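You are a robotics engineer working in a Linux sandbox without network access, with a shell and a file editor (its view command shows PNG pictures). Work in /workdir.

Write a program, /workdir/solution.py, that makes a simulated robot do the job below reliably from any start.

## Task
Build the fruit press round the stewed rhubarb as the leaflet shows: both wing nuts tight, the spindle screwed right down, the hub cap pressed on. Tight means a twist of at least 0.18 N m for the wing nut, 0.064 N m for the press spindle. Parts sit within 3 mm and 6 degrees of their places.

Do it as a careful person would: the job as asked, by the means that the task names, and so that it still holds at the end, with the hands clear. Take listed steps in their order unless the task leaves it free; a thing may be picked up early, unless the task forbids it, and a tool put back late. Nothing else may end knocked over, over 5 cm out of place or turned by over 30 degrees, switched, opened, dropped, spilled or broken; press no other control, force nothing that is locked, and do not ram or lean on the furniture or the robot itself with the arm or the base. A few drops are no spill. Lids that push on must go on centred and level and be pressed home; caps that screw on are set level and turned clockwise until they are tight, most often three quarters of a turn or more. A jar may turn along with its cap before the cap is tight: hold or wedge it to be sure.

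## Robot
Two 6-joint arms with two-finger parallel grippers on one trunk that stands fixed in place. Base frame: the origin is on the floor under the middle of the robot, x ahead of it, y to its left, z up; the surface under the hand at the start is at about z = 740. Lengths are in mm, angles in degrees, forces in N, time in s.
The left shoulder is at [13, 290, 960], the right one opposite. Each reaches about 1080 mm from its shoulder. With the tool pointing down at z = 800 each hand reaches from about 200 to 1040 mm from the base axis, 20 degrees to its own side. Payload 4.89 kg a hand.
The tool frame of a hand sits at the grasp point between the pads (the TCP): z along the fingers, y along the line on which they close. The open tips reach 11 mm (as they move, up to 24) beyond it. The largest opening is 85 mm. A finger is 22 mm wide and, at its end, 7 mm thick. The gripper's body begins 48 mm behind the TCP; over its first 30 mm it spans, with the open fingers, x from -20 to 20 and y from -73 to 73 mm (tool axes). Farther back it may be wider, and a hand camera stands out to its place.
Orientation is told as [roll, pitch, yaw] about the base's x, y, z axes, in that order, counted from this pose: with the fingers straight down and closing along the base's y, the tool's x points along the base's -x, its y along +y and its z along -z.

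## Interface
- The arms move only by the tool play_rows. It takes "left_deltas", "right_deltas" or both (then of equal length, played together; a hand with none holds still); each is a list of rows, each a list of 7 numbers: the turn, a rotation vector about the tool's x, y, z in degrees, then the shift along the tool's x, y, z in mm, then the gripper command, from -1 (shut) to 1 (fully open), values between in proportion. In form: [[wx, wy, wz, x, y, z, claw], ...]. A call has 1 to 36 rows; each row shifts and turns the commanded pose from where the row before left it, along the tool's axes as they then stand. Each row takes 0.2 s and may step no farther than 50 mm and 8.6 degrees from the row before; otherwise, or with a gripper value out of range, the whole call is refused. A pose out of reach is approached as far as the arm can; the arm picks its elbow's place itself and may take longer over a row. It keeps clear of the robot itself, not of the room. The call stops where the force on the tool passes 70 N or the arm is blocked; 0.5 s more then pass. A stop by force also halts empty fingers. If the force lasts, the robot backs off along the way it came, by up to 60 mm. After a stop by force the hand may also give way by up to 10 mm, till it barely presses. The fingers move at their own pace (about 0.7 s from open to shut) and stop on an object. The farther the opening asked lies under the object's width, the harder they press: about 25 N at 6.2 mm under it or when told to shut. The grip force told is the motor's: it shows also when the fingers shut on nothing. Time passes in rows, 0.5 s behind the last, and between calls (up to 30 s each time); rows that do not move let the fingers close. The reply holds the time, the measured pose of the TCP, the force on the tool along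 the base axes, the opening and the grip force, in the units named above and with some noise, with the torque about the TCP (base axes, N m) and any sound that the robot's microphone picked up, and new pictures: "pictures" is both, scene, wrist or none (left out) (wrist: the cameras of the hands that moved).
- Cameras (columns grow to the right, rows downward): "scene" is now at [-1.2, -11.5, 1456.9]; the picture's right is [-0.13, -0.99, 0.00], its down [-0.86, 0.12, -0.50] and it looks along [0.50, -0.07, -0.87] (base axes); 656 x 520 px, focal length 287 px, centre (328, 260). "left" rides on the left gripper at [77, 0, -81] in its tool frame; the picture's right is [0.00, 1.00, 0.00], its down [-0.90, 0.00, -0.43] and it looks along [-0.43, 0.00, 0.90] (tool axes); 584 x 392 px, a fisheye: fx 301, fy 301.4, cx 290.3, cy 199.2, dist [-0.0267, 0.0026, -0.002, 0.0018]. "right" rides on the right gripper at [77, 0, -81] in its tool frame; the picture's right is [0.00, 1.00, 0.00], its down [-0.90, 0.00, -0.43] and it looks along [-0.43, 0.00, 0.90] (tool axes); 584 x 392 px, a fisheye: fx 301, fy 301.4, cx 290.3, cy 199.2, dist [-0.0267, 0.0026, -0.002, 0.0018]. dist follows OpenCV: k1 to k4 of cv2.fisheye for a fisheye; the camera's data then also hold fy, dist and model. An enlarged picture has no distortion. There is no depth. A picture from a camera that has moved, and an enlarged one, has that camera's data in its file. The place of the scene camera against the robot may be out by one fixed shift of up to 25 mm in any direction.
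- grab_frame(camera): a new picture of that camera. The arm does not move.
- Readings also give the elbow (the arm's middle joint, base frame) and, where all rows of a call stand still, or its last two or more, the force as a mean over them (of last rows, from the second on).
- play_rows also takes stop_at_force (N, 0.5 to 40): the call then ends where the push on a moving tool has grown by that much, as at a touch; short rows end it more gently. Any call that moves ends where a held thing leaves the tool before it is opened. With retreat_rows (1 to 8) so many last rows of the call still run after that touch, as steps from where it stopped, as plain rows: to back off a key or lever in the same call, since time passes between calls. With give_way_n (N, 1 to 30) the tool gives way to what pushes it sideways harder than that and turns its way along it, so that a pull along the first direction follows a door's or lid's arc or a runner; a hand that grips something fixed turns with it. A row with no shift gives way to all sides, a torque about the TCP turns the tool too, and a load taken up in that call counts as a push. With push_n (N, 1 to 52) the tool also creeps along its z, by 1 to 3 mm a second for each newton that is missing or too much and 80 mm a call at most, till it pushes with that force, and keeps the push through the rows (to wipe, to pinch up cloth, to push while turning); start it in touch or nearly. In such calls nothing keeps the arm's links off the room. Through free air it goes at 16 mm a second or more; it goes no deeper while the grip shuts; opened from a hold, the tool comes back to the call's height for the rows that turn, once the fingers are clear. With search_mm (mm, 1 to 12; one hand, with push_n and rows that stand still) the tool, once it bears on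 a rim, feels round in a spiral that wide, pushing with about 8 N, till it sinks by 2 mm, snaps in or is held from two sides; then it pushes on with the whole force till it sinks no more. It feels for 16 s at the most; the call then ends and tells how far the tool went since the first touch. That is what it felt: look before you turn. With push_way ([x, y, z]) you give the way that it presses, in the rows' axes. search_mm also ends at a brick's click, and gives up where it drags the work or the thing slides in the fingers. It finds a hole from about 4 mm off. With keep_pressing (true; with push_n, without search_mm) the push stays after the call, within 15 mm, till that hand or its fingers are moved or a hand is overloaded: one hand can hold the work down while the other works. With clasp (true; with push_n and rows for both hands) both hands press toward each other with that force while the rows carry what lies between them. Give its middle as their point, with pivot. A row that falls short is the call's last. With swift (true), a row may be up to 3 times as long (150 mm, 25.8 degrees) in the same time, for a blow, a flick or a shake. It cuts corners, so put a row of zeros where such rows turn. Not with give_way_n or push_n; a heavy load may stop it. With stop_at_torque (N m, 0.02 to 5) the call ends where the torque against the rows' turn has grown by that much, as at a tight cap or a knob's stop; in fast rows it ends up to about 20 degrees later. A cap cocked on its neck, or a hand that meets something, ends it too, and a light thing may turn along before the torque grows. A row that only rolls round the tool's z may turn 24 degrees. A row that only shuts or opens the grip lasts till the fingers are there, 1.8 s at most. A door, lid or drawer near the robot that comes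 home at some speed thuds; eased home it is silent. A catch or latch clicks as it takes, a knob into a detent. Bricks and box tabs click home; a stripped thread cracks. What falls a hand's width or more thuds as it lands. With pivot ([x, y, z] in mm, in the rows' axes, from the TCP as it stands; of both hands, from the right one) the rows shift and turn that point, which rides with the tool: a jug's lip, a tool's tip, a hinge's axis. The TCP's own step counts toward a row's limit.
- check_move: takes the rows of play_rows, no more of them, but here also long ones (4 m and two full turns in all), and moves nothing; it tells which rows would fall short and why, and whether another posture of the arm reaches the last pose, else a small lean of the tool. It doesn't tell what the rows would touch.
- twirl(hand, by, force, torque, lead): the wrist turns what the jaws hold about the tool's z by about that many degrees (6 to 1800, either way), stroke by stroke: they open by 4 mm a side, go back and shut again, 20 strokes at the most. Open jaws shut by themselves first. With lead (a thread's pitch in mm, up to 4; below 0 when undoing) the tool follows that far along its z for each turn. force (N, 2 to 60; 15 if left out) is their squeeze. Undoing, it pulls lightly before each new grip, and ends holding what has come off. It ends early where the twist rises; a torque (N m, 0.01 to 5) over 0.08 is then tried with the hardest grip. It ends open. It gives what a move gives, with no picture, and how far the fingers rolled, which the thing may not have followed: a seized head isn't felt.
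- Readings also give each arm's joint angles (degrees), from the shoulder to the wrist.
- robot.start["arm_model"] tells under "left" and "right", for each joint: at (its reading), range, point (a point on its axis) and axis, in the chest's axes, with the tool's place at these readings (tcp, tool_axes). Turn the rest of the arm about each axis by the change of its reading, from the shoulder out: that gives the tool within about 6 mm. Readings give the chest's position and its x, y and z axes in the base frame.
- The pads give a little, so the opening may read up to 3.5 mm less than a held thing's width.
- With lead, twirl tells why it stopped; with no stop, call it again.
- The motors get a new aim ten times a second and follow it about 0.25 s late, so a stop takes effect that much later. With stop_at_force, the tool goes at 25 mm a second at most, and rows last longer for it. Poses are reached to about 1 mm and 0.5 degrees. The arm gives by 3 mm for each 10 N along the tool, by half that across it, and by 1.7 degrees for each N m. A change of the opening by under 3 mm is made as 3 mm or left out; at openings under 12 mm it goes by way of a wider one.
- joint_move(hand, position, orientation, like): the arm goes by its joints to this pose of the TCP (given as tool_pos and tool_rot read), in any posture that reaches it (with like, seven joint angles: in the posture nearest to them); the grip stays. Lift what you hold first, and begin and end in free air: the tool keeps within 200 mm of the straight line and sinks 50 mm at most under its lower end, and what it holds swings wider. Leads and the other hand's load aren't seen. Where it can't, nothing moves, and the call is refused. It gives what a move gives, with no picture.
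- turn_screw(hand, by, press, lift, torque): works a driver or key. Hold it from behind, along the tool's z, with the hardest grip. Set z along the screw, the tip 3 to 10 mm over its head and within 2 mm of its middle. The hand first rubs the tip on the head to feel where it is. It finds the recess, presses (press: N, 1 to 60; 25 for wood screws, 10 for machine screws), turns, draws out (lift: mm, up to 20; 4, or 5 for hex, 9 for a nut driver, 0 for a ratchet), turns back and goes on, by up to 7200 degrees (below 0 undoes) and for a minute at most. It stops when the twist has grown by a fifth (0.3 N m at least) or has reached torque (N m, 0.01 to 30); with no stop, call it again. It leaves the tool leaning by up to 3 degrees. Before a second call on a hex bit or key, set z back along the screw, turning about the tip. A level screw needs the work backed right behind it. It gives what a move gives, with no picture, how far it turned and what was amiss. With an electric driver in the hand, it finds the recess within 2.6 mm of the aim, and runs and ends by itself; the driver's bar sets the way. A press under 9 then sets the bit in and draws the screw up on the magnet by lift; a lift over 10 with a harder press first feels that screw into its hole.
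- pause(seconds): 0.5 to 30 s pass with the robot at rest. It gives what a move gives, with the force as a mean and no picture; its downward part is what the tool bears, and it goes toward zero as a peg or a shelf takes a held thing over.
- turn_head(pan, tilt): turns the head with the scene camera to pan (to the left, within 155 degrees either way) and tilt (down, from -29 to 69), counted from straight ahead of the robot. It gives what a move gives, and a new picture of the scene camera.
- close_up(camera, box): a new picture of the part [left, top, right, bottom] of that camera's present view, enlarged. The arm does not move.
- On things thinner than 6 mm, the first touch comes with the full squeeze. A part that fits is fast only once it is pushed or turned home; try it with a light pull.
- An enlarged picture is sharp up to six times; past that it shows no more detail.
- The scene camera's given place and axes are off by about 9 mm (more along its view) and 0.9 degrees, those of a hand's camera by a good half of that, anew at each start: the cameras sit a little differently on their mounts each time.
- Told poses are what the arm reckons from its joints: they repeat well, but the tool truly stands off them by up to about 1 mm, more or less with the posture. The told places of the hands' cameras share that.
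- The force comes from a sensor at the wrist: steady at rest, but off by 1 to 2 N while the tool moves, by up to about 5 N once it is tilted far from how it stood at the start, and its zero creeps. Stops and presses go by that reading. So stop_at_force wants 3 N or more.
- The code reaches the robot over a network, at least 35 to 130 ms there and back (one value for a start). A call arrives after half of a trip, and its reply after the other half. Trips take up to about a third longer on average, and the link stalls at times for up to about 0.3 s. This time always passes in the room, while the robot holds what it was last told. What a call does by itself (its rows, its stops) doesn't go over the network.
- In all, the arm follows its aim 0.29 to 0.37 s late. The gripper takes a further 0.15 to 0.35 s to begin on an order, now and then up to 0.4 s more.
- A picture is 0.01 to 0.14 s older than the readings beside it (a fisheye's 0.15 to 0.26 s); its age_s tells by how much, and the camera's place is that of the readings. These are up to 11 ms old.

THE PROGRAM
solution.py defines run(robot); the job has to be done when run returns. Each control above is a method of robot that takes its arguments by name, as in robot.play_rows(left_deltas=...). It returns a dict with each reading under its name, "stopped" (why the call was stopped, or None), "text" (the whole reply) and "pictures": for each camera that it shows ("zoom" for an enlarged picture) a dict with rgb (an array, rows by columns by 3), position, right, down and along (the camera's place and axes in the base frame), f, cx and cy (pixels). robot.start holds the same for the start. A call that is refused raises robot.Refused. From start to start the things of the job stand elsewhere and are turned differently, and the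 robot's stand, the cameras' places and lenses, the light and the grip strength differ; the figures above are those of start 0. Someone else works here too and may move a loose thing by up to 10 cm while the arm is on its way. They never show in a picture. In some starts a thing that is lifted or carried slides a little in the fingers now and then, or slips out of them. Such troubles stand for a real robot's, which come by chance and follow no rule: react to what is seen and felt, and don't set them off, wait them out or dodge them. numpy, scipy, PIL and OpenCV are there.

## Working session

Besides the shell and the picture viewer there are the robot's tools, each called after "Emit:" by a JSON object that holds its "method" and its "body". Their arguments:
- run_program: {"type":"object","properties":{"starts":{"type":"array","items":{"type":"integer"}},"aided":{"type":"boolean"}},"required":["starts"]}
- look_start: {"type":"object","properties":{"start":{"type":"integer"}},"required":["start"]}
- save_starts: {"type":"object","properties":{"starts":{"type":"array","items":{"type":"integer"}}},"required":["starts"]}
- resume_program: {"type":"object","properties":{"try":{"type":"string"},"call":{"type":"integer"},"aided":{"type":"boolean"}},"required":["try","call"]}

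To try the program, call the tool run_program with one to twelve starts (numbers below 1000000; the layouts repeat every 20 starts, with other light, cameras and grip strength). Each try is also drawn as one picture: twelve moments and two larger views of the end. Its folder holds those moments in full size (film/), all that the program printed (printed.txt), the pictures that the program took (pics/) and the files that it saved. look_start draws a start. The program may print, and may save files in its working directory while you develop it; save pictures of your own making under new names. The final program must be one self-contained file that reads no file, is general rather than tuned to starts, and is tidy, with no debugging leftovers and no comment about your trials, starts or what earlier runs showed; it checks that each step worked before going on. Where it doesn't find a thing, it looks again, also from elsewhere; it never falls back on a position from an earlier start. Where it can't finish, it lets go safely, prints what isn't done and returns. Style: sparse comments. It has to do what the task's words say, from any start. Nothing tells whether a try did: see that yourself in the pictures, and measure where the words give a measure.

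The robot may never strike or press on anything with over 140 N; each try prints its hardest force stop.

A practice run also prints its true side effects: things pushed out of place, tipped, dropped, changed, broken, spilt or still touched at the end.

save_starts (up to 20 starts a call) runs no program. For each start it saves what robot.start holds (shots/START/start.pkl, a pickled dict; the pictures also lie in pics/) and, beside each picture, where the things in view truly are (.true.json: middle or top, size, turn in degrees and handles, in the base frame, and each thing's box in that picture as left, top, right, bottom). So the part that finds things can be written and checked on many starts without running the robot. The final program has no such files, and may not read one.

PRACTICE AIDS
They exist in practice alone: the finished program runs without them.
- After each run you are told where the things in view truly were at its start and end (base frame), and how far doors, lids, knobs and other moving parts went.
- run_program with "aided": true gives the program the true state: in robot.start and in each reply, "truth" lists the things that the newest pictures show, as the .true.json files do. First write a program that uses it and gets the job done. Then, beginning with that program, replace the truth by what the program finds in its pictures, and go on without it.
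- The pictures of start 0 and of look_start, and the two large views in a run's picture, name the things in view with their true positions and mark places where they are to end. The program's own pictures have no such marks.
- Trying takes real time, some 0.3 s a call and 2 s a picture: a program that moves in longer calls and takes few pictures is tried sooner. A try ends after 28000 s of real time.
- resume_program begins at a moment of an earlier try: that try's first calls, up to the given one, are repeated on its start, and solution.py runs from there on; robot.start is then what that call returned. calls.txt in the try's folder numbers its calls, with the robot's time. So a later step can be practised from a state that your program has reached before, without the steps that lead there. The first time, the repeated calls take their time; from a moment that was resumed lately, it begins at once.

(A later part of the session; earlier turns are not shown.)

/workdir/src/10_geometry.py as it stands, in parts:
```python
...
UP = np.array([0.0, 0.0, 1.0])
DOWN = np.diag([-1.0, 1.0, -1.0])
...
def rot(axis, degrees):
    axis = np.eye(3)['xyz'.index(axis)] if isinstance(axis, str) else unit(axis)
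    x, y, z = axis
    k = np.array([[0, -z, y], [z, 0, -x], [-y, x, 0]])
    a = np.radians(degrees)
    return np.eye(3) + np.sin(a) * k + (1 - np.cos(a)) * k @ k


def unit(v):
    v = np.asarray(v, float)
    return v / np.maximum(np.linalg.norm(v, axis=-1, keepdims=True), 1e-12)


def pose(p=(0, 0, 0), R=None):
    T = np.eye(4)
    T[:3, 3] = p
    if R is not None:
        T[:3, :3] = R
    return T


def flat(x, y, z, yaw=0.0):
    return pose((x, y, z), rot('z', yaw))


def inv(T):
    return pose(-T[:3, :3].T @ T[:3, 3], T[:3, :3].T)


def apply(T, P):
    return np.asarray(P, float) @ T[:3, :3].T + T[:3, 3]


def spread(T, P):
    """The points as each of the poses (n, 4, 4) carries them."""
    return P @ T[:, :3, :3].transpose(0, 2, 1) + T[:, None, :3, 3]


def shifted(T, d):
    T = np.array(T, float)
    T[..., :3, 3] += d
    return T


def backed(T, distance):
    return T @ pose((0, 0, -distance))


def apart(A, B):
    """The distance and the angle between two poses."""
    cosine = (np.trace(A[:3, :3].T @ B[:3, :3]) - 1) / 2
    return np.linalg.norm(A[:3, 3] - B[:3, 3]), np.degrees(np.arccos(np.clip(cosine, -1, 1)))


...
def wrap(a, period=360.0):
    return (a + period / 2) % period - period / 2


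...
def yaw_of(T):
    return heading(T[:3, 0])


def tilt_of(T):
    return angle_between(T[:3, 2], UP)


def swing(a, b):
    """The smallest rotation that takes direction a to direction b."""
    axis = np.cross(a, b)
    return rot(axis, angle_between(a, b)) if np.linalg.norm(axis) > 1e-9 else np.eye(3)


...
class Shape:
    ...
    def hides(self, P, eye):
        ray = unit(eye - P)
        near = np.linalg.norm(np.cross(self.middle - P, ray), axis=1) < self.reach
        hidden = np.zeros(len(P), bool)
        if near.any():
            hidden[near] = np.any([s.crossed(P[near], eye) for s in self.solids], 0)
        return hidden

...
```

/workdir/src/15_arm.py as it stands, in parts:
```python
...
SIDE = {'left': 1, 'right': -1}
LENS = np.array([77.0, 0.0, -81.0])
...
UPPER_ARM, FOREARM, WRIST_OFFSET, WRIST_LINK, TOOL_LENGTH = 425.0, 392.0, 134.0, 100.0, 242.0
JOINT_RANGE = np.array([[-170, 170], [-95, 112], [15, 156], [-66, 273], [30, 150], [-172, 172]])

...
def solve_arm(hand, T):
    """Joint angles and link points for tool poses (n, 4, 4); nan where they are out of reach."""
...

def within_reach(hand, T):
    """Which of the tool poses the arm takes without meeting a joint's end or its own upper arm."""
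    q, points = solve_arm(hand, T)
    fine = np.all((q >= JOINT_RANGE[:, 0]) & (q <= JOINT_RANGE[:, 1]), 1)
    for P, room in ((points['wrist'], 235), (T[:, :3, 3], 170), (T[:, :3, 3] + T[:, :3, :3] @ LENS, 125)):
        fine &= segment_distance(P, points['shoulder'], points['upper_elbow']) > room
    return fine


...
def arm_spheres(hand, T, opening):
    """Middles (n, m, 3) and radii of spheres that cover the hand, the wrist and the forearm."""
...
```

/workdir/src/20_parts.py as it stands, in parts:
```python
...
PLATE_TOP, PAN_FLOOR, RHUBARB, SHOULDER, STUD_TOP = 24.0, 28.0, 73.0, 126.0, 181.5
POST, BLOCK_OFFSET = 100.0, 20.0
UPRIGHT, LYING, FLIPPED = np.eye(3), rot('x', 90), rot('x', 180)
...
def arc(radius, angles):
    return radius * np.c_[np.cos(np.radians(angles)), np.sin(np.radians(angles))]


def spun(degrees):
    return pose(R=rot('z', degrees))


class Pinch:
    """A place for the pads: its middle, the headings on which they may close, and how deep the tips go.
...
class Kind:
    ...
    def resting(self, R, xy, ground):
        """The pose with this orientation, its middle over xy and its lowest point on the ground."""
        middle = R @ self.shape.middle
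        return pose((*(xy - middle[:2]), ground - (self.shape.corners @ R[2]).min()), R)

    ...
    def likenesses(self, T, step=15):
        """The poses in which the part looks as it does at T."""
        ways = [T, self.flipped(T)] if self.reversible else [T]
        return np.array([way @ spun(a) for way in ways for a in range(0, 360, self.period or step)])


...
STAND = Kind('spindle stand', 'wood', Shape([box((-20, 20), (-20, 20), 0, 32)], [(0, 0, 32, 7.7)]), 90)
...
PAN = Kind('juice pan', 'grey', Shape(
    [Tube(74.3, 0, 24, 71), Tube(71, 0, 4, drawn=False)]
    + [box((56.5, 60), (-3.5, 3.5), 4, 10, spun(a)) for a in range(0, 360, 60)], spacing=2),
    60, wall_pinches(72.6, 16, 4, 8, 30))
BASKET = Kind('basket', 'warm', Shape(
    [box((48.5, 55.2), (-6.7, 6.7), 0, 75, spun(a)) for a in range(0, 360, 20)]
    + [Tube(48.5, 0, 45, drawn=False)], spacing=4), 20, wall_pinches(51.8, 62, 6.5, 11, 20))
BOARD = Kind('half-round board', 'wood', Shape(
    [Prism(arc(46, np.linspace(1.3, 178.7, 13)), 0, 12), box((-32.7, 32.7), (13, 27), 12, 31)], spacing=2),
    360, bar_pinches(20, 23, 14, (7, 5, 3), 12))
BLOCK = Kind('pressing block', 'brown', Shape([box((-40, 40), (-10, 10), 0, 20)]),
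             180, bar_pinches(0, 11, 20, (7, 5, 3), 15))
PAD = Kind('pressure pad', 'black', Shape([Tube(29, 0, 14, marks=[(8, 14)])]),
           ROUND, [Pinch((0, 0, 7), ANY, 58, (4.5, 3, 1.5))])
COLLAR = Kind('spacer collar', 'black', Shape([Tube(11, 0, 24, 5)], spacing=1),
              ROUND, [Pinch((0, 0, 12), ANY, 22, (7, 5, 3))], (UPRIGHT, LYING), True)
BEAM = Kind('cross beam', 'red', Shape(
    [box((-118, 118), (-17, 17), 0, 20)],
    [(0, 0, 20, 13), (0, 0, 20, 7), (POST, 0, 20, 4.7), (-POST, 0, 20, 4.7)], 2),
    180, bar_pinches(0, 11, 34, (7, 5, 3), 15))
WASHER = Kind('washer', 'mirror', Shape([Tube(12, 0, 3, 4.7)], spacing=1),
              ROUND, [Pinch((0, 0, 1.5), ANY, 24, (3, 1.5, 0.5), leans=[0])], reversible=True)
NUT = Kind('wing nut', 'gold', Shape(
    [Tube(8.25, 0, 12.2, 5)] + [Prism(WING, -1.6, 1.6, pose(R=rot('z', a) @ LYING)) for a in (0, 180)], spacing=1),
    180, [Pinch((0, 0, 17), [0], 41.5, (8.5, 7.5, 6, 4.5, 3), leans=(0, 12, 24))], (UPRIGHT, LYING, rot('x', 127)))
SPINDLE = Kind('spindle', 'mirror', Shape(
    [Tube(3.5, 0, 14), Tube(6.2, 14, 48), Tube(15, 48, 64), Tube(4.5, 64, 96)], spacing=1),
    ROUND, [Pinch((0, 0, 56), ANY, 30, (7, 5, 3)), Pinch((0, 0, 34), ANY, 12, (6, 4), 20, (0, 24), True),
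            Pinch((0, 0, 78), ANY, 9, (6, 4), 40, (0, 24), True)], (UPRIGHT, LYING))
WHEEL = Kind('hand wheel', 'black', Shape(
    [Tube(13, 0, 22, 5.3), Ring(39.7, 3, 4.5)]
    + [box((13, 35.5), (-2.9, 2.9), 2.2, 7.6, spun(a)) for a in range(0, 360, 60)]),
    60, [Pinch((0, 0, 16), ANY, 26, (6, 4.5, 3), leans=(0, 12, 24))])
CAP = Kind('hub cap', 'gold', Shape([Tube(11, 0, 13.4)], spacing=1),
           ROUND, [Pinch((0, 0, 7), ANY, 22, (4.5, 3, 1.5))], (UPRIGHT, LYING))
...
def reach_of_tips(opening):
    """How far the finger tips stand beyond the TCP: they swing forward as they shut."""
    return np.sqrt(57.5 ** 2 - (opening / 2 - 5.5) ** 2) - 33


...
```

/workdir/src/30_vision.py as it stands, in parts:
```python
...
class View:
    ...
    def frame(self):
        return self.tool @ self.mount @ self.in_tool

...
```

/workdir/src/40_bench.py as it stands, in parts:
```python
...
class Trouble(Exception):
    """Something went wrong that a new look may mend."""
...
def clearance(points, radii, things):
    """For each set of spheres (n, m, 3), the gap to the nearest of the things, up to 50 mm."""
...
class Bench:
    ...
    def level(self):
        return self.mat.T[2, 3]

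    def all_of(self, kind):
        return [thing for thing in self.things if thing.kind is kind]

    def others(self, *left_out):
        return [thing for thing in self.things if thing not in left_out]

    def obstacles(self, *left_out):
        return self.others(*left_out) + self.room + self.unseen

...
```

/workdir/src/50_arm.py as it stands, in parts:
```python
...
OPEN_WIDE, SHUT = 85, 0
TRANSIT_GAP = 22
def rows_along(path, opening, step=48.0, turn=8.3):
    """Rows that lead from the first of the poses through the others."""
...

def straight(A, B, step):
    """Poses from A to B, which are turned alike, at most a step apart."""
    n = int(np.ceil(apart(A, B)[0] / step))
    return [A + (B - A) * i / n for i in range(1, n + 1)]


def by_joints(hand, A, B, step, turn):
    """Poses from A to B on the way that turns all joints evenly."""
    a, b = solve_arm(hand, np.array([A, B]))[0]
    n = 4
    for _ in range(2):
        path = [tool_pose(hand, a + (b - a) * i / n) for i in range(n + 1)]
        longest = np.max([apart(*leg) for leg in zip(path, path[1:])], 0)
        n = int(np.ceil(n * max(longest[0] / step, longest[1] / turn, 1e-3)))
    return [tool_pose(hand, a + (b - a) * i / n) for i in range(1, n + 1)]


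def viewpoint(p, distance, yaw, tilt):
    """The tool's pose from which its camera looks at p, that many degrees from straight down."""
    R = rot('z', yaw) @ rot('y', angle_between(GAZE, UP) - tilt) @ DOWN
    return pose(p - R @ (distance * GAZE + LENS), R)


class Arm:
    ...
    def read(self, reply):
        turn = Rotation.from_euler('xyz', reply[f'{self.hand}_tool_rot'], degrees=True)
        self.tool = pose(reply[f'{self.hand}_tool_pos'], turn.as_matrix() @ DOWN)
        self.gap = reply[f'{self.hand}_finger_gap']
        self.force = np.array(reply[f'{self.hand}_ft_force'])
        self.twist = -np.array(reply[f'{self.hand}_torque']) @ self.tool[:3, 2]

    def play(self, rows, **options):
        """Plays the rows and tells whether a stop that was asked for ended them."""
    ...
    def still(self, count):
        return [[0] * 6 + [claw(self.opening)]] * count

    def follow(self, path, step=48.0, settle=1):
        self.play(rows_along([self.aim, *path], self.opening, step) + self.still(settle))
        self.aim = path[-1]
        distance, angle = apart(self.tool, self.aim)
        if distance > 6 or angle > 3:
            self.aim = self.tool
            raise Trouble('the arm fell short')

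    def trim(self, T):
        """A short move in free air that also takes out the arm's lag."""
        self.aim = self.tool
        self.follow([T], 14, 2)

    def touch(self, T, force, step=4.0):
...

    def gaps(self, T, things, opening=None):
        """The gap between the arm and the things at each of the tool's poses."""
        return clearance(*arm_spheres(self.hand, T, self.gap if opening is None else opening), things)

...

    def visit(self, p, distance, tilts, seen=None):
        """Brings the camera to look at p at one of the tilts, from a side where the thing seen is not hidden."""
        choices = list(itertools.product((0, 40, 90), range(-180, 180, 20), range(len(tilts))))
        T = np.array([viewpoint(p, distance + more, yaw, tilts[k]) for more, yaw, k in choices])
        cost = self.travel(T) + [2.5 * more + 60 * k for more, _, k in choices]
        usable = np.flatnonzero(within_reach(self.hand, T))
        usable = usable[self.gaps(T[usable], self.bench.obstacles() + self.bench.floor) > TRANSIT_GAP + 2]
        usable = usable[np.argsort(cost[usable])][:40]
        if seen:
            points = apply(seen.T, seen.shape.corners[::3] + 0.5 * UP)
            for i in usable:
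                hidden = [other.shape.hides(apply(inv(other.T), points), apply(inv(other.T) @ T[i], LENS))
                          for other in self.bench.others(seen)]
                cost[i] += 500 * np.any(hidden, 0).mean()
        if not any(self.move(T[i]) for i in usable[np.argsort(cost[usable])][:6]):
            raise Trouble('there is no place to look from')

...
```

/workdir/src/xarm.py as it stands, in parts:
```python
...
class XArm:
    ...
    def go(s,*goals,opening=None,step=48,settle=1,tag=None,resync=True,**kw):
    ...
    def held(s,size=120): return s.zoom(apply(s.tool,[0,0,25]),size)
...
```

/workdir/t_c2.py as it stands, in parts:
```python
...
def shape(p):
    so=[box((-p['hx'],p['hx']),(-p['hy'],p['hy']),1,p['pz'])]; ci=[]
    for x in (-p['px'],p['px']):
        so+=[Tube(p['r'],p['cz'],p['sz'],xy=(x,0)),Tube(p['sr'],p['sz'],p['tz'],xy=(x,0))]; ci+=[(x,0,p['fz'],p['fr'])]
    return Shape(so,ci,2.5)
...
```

```bash
cd /workdir; python3 - <<'E'
s=open('src/50_arm.py').read()
def rep(a,b):
    global s
    assert a in s,a
    s=s.replace(a,b)
rep('''    def follow(self, path, step=48.0, settle=1):
        self.play(rows_along([self.aim, *path], self.opening, step) + self.still(settle))
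        self.aim = path[-1]
        distance, angle = apart(self.tool, self.aim)
        if distance > 6 or angle > 3:
            self.aim = self.tool
            raise Trouble('the arm fell short')

    def trim(self, T):
        """A short move in free air that also takes out the arm's lag."""
        self.aim = self.tool
        self.follow([T], 14, 2)
''','''    def drive(self, rows, goal):
        self.play(rows + self.still(2))
        distance, angle = apart(self.tool, goal)
        if distance > 6 or angle > 3:
            self.aim = self.tool
            raise Trouble('the arm fell short')
        self.aim = goal

    def glide(self, goal, step=14.0):
        self.drive(rows_along([self.aim, goal], self.opening, step), goal)

    def trim(self, goal):
        """A short move in free air that also takes out what the last one missed."""
        self.aim = self.tool
        self.glide(goal)
''')
a=s.index('    def gaps(self'); b=s.index('    def visit(self')
s=s[:a]+'''    def gaps(self, T, opening, things):
        """The gap between the arm and the things at each of the tool's poses."""
        return clearance(*arm_spheres(self.hand, T, opening), things)

    def travel(self, T):
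        """How far the joints are from each of the tool's poses."""
        q = solve_arm(self.hand, np.concatenate([self.aim[None], T]))[0]
        return np.abs(q[1:] - q[0]) @ (1, 1, 1, 0.7, 0.7, 0.4)

    def least_gap(self, path, opening):
        T = np.array(path)
        if not within_reach(self.hand, T, 3).all():
            return -np.inf
        things = self.bench.obstacles(self.held) + self.bench.floor
        gap = self.gaps(T, opening, things).min()
        return min(gap, clearance(spread(T @ self.hold, self.held.shape.cloud), 0, things).min()) if self.held else gap

    def exits(self, T, opening):
        """Poses above or behind T that a straight move reaches without coming nearer to anything."""
        start = self.least_gap([T], opening)
        found = [(T, 0.0, start)]
        for way in [UP] if T[2, 2] < -0.98 else [UP, -T[:3, 2]]:
            for length in range(20, 341, 20):
                far = shifted(T, length * way)
                gap = self.least_gap([shifted(far, -10 * way), far], opening)
                if gap <= min(start - 1.5, 8):
                    break
                if gap > TRANSIT_GAP:
                    found.append((far, length, gap))
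        return found

    def routes(self, goal, opening):
        """Clear ways to the goal, the shortest first, as the poses where the sweep begins and ends."""
        pairs = itertools.product(self.exits(self.aim, self.gap), self.exits(goal, opening))
        pairs = sorted(pairs, key=lambda p: p[0][1] + p[1][1] + 1.5 * apart(p[0][0], p[1][0])[0])
        for (A, _, first), (B, _, last) in pairs:
            distance, angle = apart(A, B)
            needed = min(first - 1.5, last - 1.5, TRANSIT_GAP) if distance + 3 * angle < 90 else TRANSIT_GAP
            if min(first, last) > needed > 0 and all(
                    self.least_gap(by_joints(self.hand, A, B, *steps), width) > needed
                    for steps in ((70, 25), (14, 6)) for width in {self.gap, opening}):
                yield A, B

    def allows(self, path):
        rows = rows_along([self.aim, *path], self.opening, 1e4, 1e4)
        reply = self.robot.check_move(**{f'{self.hand}_deltas': np.array(rows, float).tolist()})
        return 'short' not in reply['text']

    def move(self, goal, opening=None, onward=(), pace=1.0):
        """Goes to the goal round what is known, provided that the onward poses can be reached from there."""
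        for A, B in itertools.islice(self.routes(goal, opening or self.gap), 3):
            if self.allows([A, *by_joints(self.hand, A, B, 120, 30), goal, *onward]):
                rows = rows_along([self.aim, A, A], self.opening, 48 * pace)
                sweep = by_joints(self.hand, A, B, 44 * pace, 7.5 * pace)
                near = goal + (B - goal) * min(1, 45 / max(apart(B, goal)[0], 1))
                waits = max(1, 5 - len(sweep)) if opening not in (None, self.opening) else 1
                self.opening = opening or self.opening
                rows += rows_along([A, *sweep, *[B] * waits, near], self.opening, 48 * pace)
                self.drive(rows + rows_along([near, goal], self.opening, 15), goal)
                return True
        return False

    def visit(self, p, distance, tilts, yaws=range(-180, 180, 20), seen=None):
        """Brings the camera to look at p at one of the tilts, from a side where the thing seen is not hidden."""
        choices = list(itertools.product((0, 40, 90), yaws, range(len(tilts))))
        T = np.array([viewpoint(p, distance + more, yaw, tilts[k]) for more, yaw, k in choices])
        cost = self.travel(T) + [2.5 * more + 80 * k for more, _, k in choices]
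        usable = np.flatnonzero(within_reach(self.hand, T))
        usable = usable[self.gaps(T[usable], OPEN_WIDE, self.bench.obstacles() + self.bench.floor) > TRANSIT_GAP + 2]
        usable = usable[np.argsort(cost[usable])][:40]
        if seen:
            points = apply(seen.T, seen.shape.corners[::3] + 0.5 * UP)
            for i in usable:
                hidden = [other.shape.hides(apply(inv(other.T), points), apply(inv(other.T) @ T[i], LENS))
                          for other in self.bench.others(seen)]
                cost[i] += 500 * np.any(hidden, 0).mean()
        if not any(self.move(T[i], OPEN_WIDE) for i in usable[np.argsort(cost[usable])][:8]):
            raise Trouble('there is no place to look from')

    def park(self):
        s = SIDE[self.hand]
        home = pose((380, 700 * s, 1100), rot('z', 45 * s) @ DOWN)
        if apart(self.aim, home)[0] > 10 and not self.move(home):
            raise Trouble(f'the {self.hand} arm has no way out')
'''
a=s.index('def straight('); b=s.index('def by_joints')
s=s[:a]+s[b:]
open('src/50_arm.py','w').write(s)
s=open('src/15_arm.py').read()
rep('''def within_reach(hand, T):''','''def within_reach(hand, T, slack=0.0):''')
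rep('''(q >= JOINT_RANGE[:, 0]) & (q <= JOINT_RANGE[:, 1])''','''(q >= JOINT_RANGE[:, 0] - slack) & (q <= JOINT_RANGE[:, 1] + slack)''')
rep('''points['upper_elbow']) > room
''','''points['upper_elbow']) > room - 3 * slack
''')
rep("[-172, 172]","[-170, 170]")
open('src/15_arm.py','w').write(s)
s=open('src/20_parts.py').read()
rep("24, (3, 1.5, 0.5), leans=[0])]","24, (2.3, 1.2), leans=[0])]")
open('src/20_parts.py','w').write(s)
E
cat > src/55_plan.py <<'E'


# ---------------------------------------------------------------- the leaflet's steps, and grips for them

SPARE = 9.5
FIRST_TURN = 295


class Thread:
    """seat: the part's height when right down; torque: what it is tightened to."""

    def __init__(self, pitch, seat, torque, pinch, sweep, stroke):
        self.pitch, self.seat, self.torque = pitch, seat, torque
        self.pinch, self.sweep, self.stroke = pinch, sweep, stroke


class Step:
    """Where a part is let go, in the base's frame. entry: the height over that at which it meets its guide."""

    def __init__(self, kind, place, entry, push=12.0, thread=None):
        self.kind, self.place, self.entry, self.push, self.thread = kind, place, entry, push, thread

    def miss(self, T, base):
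        """How far a part at T stands aside from its place, above it, and turned from it."""
        kind, local = self.kind, inv(base @ self.place) @ T
        off = apply(local, kind.shape.middle) - kind.shape.middle
        turn = abs(wrap(yaw_of(local), kind.period)) if kind.period and not self.thread else 0
        return np.hypot(off[0], off[1]), off[2], np.hypot(tilt_of(local), turn)


NUT_THREAD = Thread(1.25, 173, 0.27, Pinch((0, 0, 8), [90], 16.5, [4]), 52, 180)
SPINDLE_THREAD = Thread(3, 138, 0.11, SPINDLE.pinches[0], 42, 300)
ENDS = (-1, 1)
STEPS = [
    Step(PAN, flat(0, 0, PLATE_TOP), 10),
    Step(BASKET, flat(0, 0, PAN_FLOOR), 22),
    *[Step(BOARD, flat(0, 0, RHUBARB, yaw), 32) for yaw in (0, 180)],
    *[Step(BLOCK, flat(end * BLOCK_OFFSET, 0, 104, 90), 2, 6) for end in ENDS],
    Step(PAD, flat(0, 0, 124), 2, 6),
    *[Step(COLLAR, flat(end * POST, 0, SHOULDER), STUD_TOP - SHOULDER) for end in ENDS],
    Step(BEAM, flat(0, 0, 150), STUD_TOP - 150, 15),
    *[Step(WASHER, flat(end * POST, 0, 170), STUD_TOP - 170) for end in ENDS],
    *[Step(NUT, flat(end * POST, 0, 180.5), 2, 6, NUT_THREAD) for end in ENDS],
    Step(SPINDLE, flat(0, 0, 156), 15, 6, SPINDLE_THREAD),
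    Step(WHEEL, flat(0, 0, 202), 33),
    Step(CAP, flat(0, 0, 224), 11, 20),
]


class Grasp:
    def __init__(self, pinch, facing, lean=0, depth=None):
        self.pinch, self.facing, self.lean = pinch, facing, lean
        self.depth = pinch.depths[0] if depth is None else depth
        self.cost = pinch.cost + lean ** 2 / 12 + 15 * (pinch.depths[0] - self.depth)

    def at(self, T):
        """The tool's pose on a part at T. On a part that lies, the pads close level."""
        across, down = T[:3, :3] @ arc(1, self.facing)[0].tolist().__add__([0]), -T[:3, 2]
        if tilt_of(T) > 25:
            across, down = unit(across * [1, 1, 0]), -UP
        R = np.c_[np.cross(across, down), across, down] @ rot('y', self.lean)
        return backed(pose(apply(T, self.pinch.middle), R), reach_of_tips(self.pinch.width) - self.depth)


class Place:
    """Poses, equally good, in which a part may be let go."""

    def __init__(self, poses, entry, push, step=None):
        self.poses, self.entry, self.push, self.step = np.array(poses), entry, push, step


def working_cost(arm, T, width, rise, things):
    """What speaks against gripping or letting go at each of the tool's poses; inf where it can't be done."""
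    stages = [(T, width), (T, width + SPARE), (backed(T, 18), width + SPARE), (backed(T, 40), width + SPARE),
              (shifted(T, rise / 2 * UP), width), (shifted(T, rise * UP), width)]
    fine = np.all([within_reach(arm.hand, stage) for stage, _ in stages[1:]], 0)
    gaps = np.full(len(T), 50.0)
    for stage, opening in stages:
        gaps[fine] = np.minimum(gaps[fine], arm.gaps(stage[fine], opening, things))
        fine[fine] = (gaps[fine] > 1.5) & (arm.gaps(stage[fine], opening, arm.bench.floor) > -0.6)
    tilt = np.degrees(np.arccos(np.clip(-T[:, 2, 2], -1, 1)))
    return np.where(fine, 5 * (10 - gaps).clip(0) + tilt ** 2 / 24 + 0.15 * arm.travel(T), np.inf)


def grasps(arm, thing):
    """The grasps that the arm has room for: (cost, grasp)."""
    found = []
    for pinch in thing.kind.pinches:
        facings = [a + back for a in pinch.headings for back in (0, 180)]
        slope = np.abs(arc(1, facings) @ thing.T[2, :2])
        if tilt_of(thing.T) > 25:
            facings = [a for a, s in zip(facings, slope) if s < min(slope.min() + 0.01, 0.8)]
        options = [Grasp(pinch, facing, lean, depth) for facing in facings for depth in pinch.depths
                   for lean in {*pinch.leans, *np.negative(pinch.leans)}]
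        if options:
            T = np.array([grasp.at(thing.T) for grasp in options])
            cost = working_cost(arm, T, pinch.width, 30, arm.bench.obstacles(thing))
            for i in np.flatnonzero(np.isfinite(cost)):
                if arm.gaps(np.array([T[i], backed(T[i], 15)]), pinch.width + SPARE, [thing]).min() > 0.5:
                    found.append((cost[i] + options[i].cost, options[i]))
    return found


def own_place(arm, step, hold):
    T = arm.base @ step.place
    if not step.thread:
        return Place(step.kind.likenesses(T), step.entry, step.push, step)
    poses = np.array([T @ spun(a) for a in range(0, 360, 10)])
    fine = np.all([within_reach(arm.hand, poses @ spun(-a) @ inv(hold)) for a in np.linspace(0, FIRST_TURN, 12)], 0)
    return Place(poses[fine & (hold[2, 2] < -0.99)], step.entry, step.push, step)


def upright_places(bench, thing, hold, spots):
    """Ways to stand a part up; one that rights itself may be set down a little aslant."""
    kind = thing.kind
    if kind is SPINDLE:
        return [Place(kind.likenesses(flat(*stand.T[:2, 3], stand.bottom)), 34, 5) for stand in bench.all_of(STAND)]
    down = inv(hold)[:3, 2]
    slants = [swing(down, -UP).T] if False else []
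    for slant in (0, 13, 26) if len(kind.rests) > 1 and down[2] > -0.9 else (0,):
        slants.append(rot(np.cross(down, -UP), slant) if slant else UPRIGHT)
    return [laid_on(spots, kind, R) for R in slants]


def laid_on(spots, kind, R):
    return Place([kind.resting(rot('z', a) @ R, p[:2], p[2]) for p in spots for a in range(0, 360, 30)], 2, 4)


def best_place(arm, thing, hold, width, places):
    """The first of the places that the arm can serve, and the tool's best pose for it."""
    for place in places:
        if len(place.poses):
            T = place.poses @ inv(hold)
            cost = working_cost(arm, shifted(T, 2.5 * UP), width, place.entry + 15, arm.bench.obstacles(thing))
            if np.isfinite(cost.min()):
                return place, T[cost.argmin()]
    return None, None


def places_for(arm, thing, step, hold, spots):
    """Where a part held that way may go, in falling rank: its own place, stood up, or only moved."""
    yield lambda: [own_place(arm, step, hold)]
    yield lambda: upright_places(arm.bench, thing, hold, spots)
    yield lambda: [laid_on(spots, thing.kind, thing.T[:3, :3])]
E
```

```text
(no output)
```

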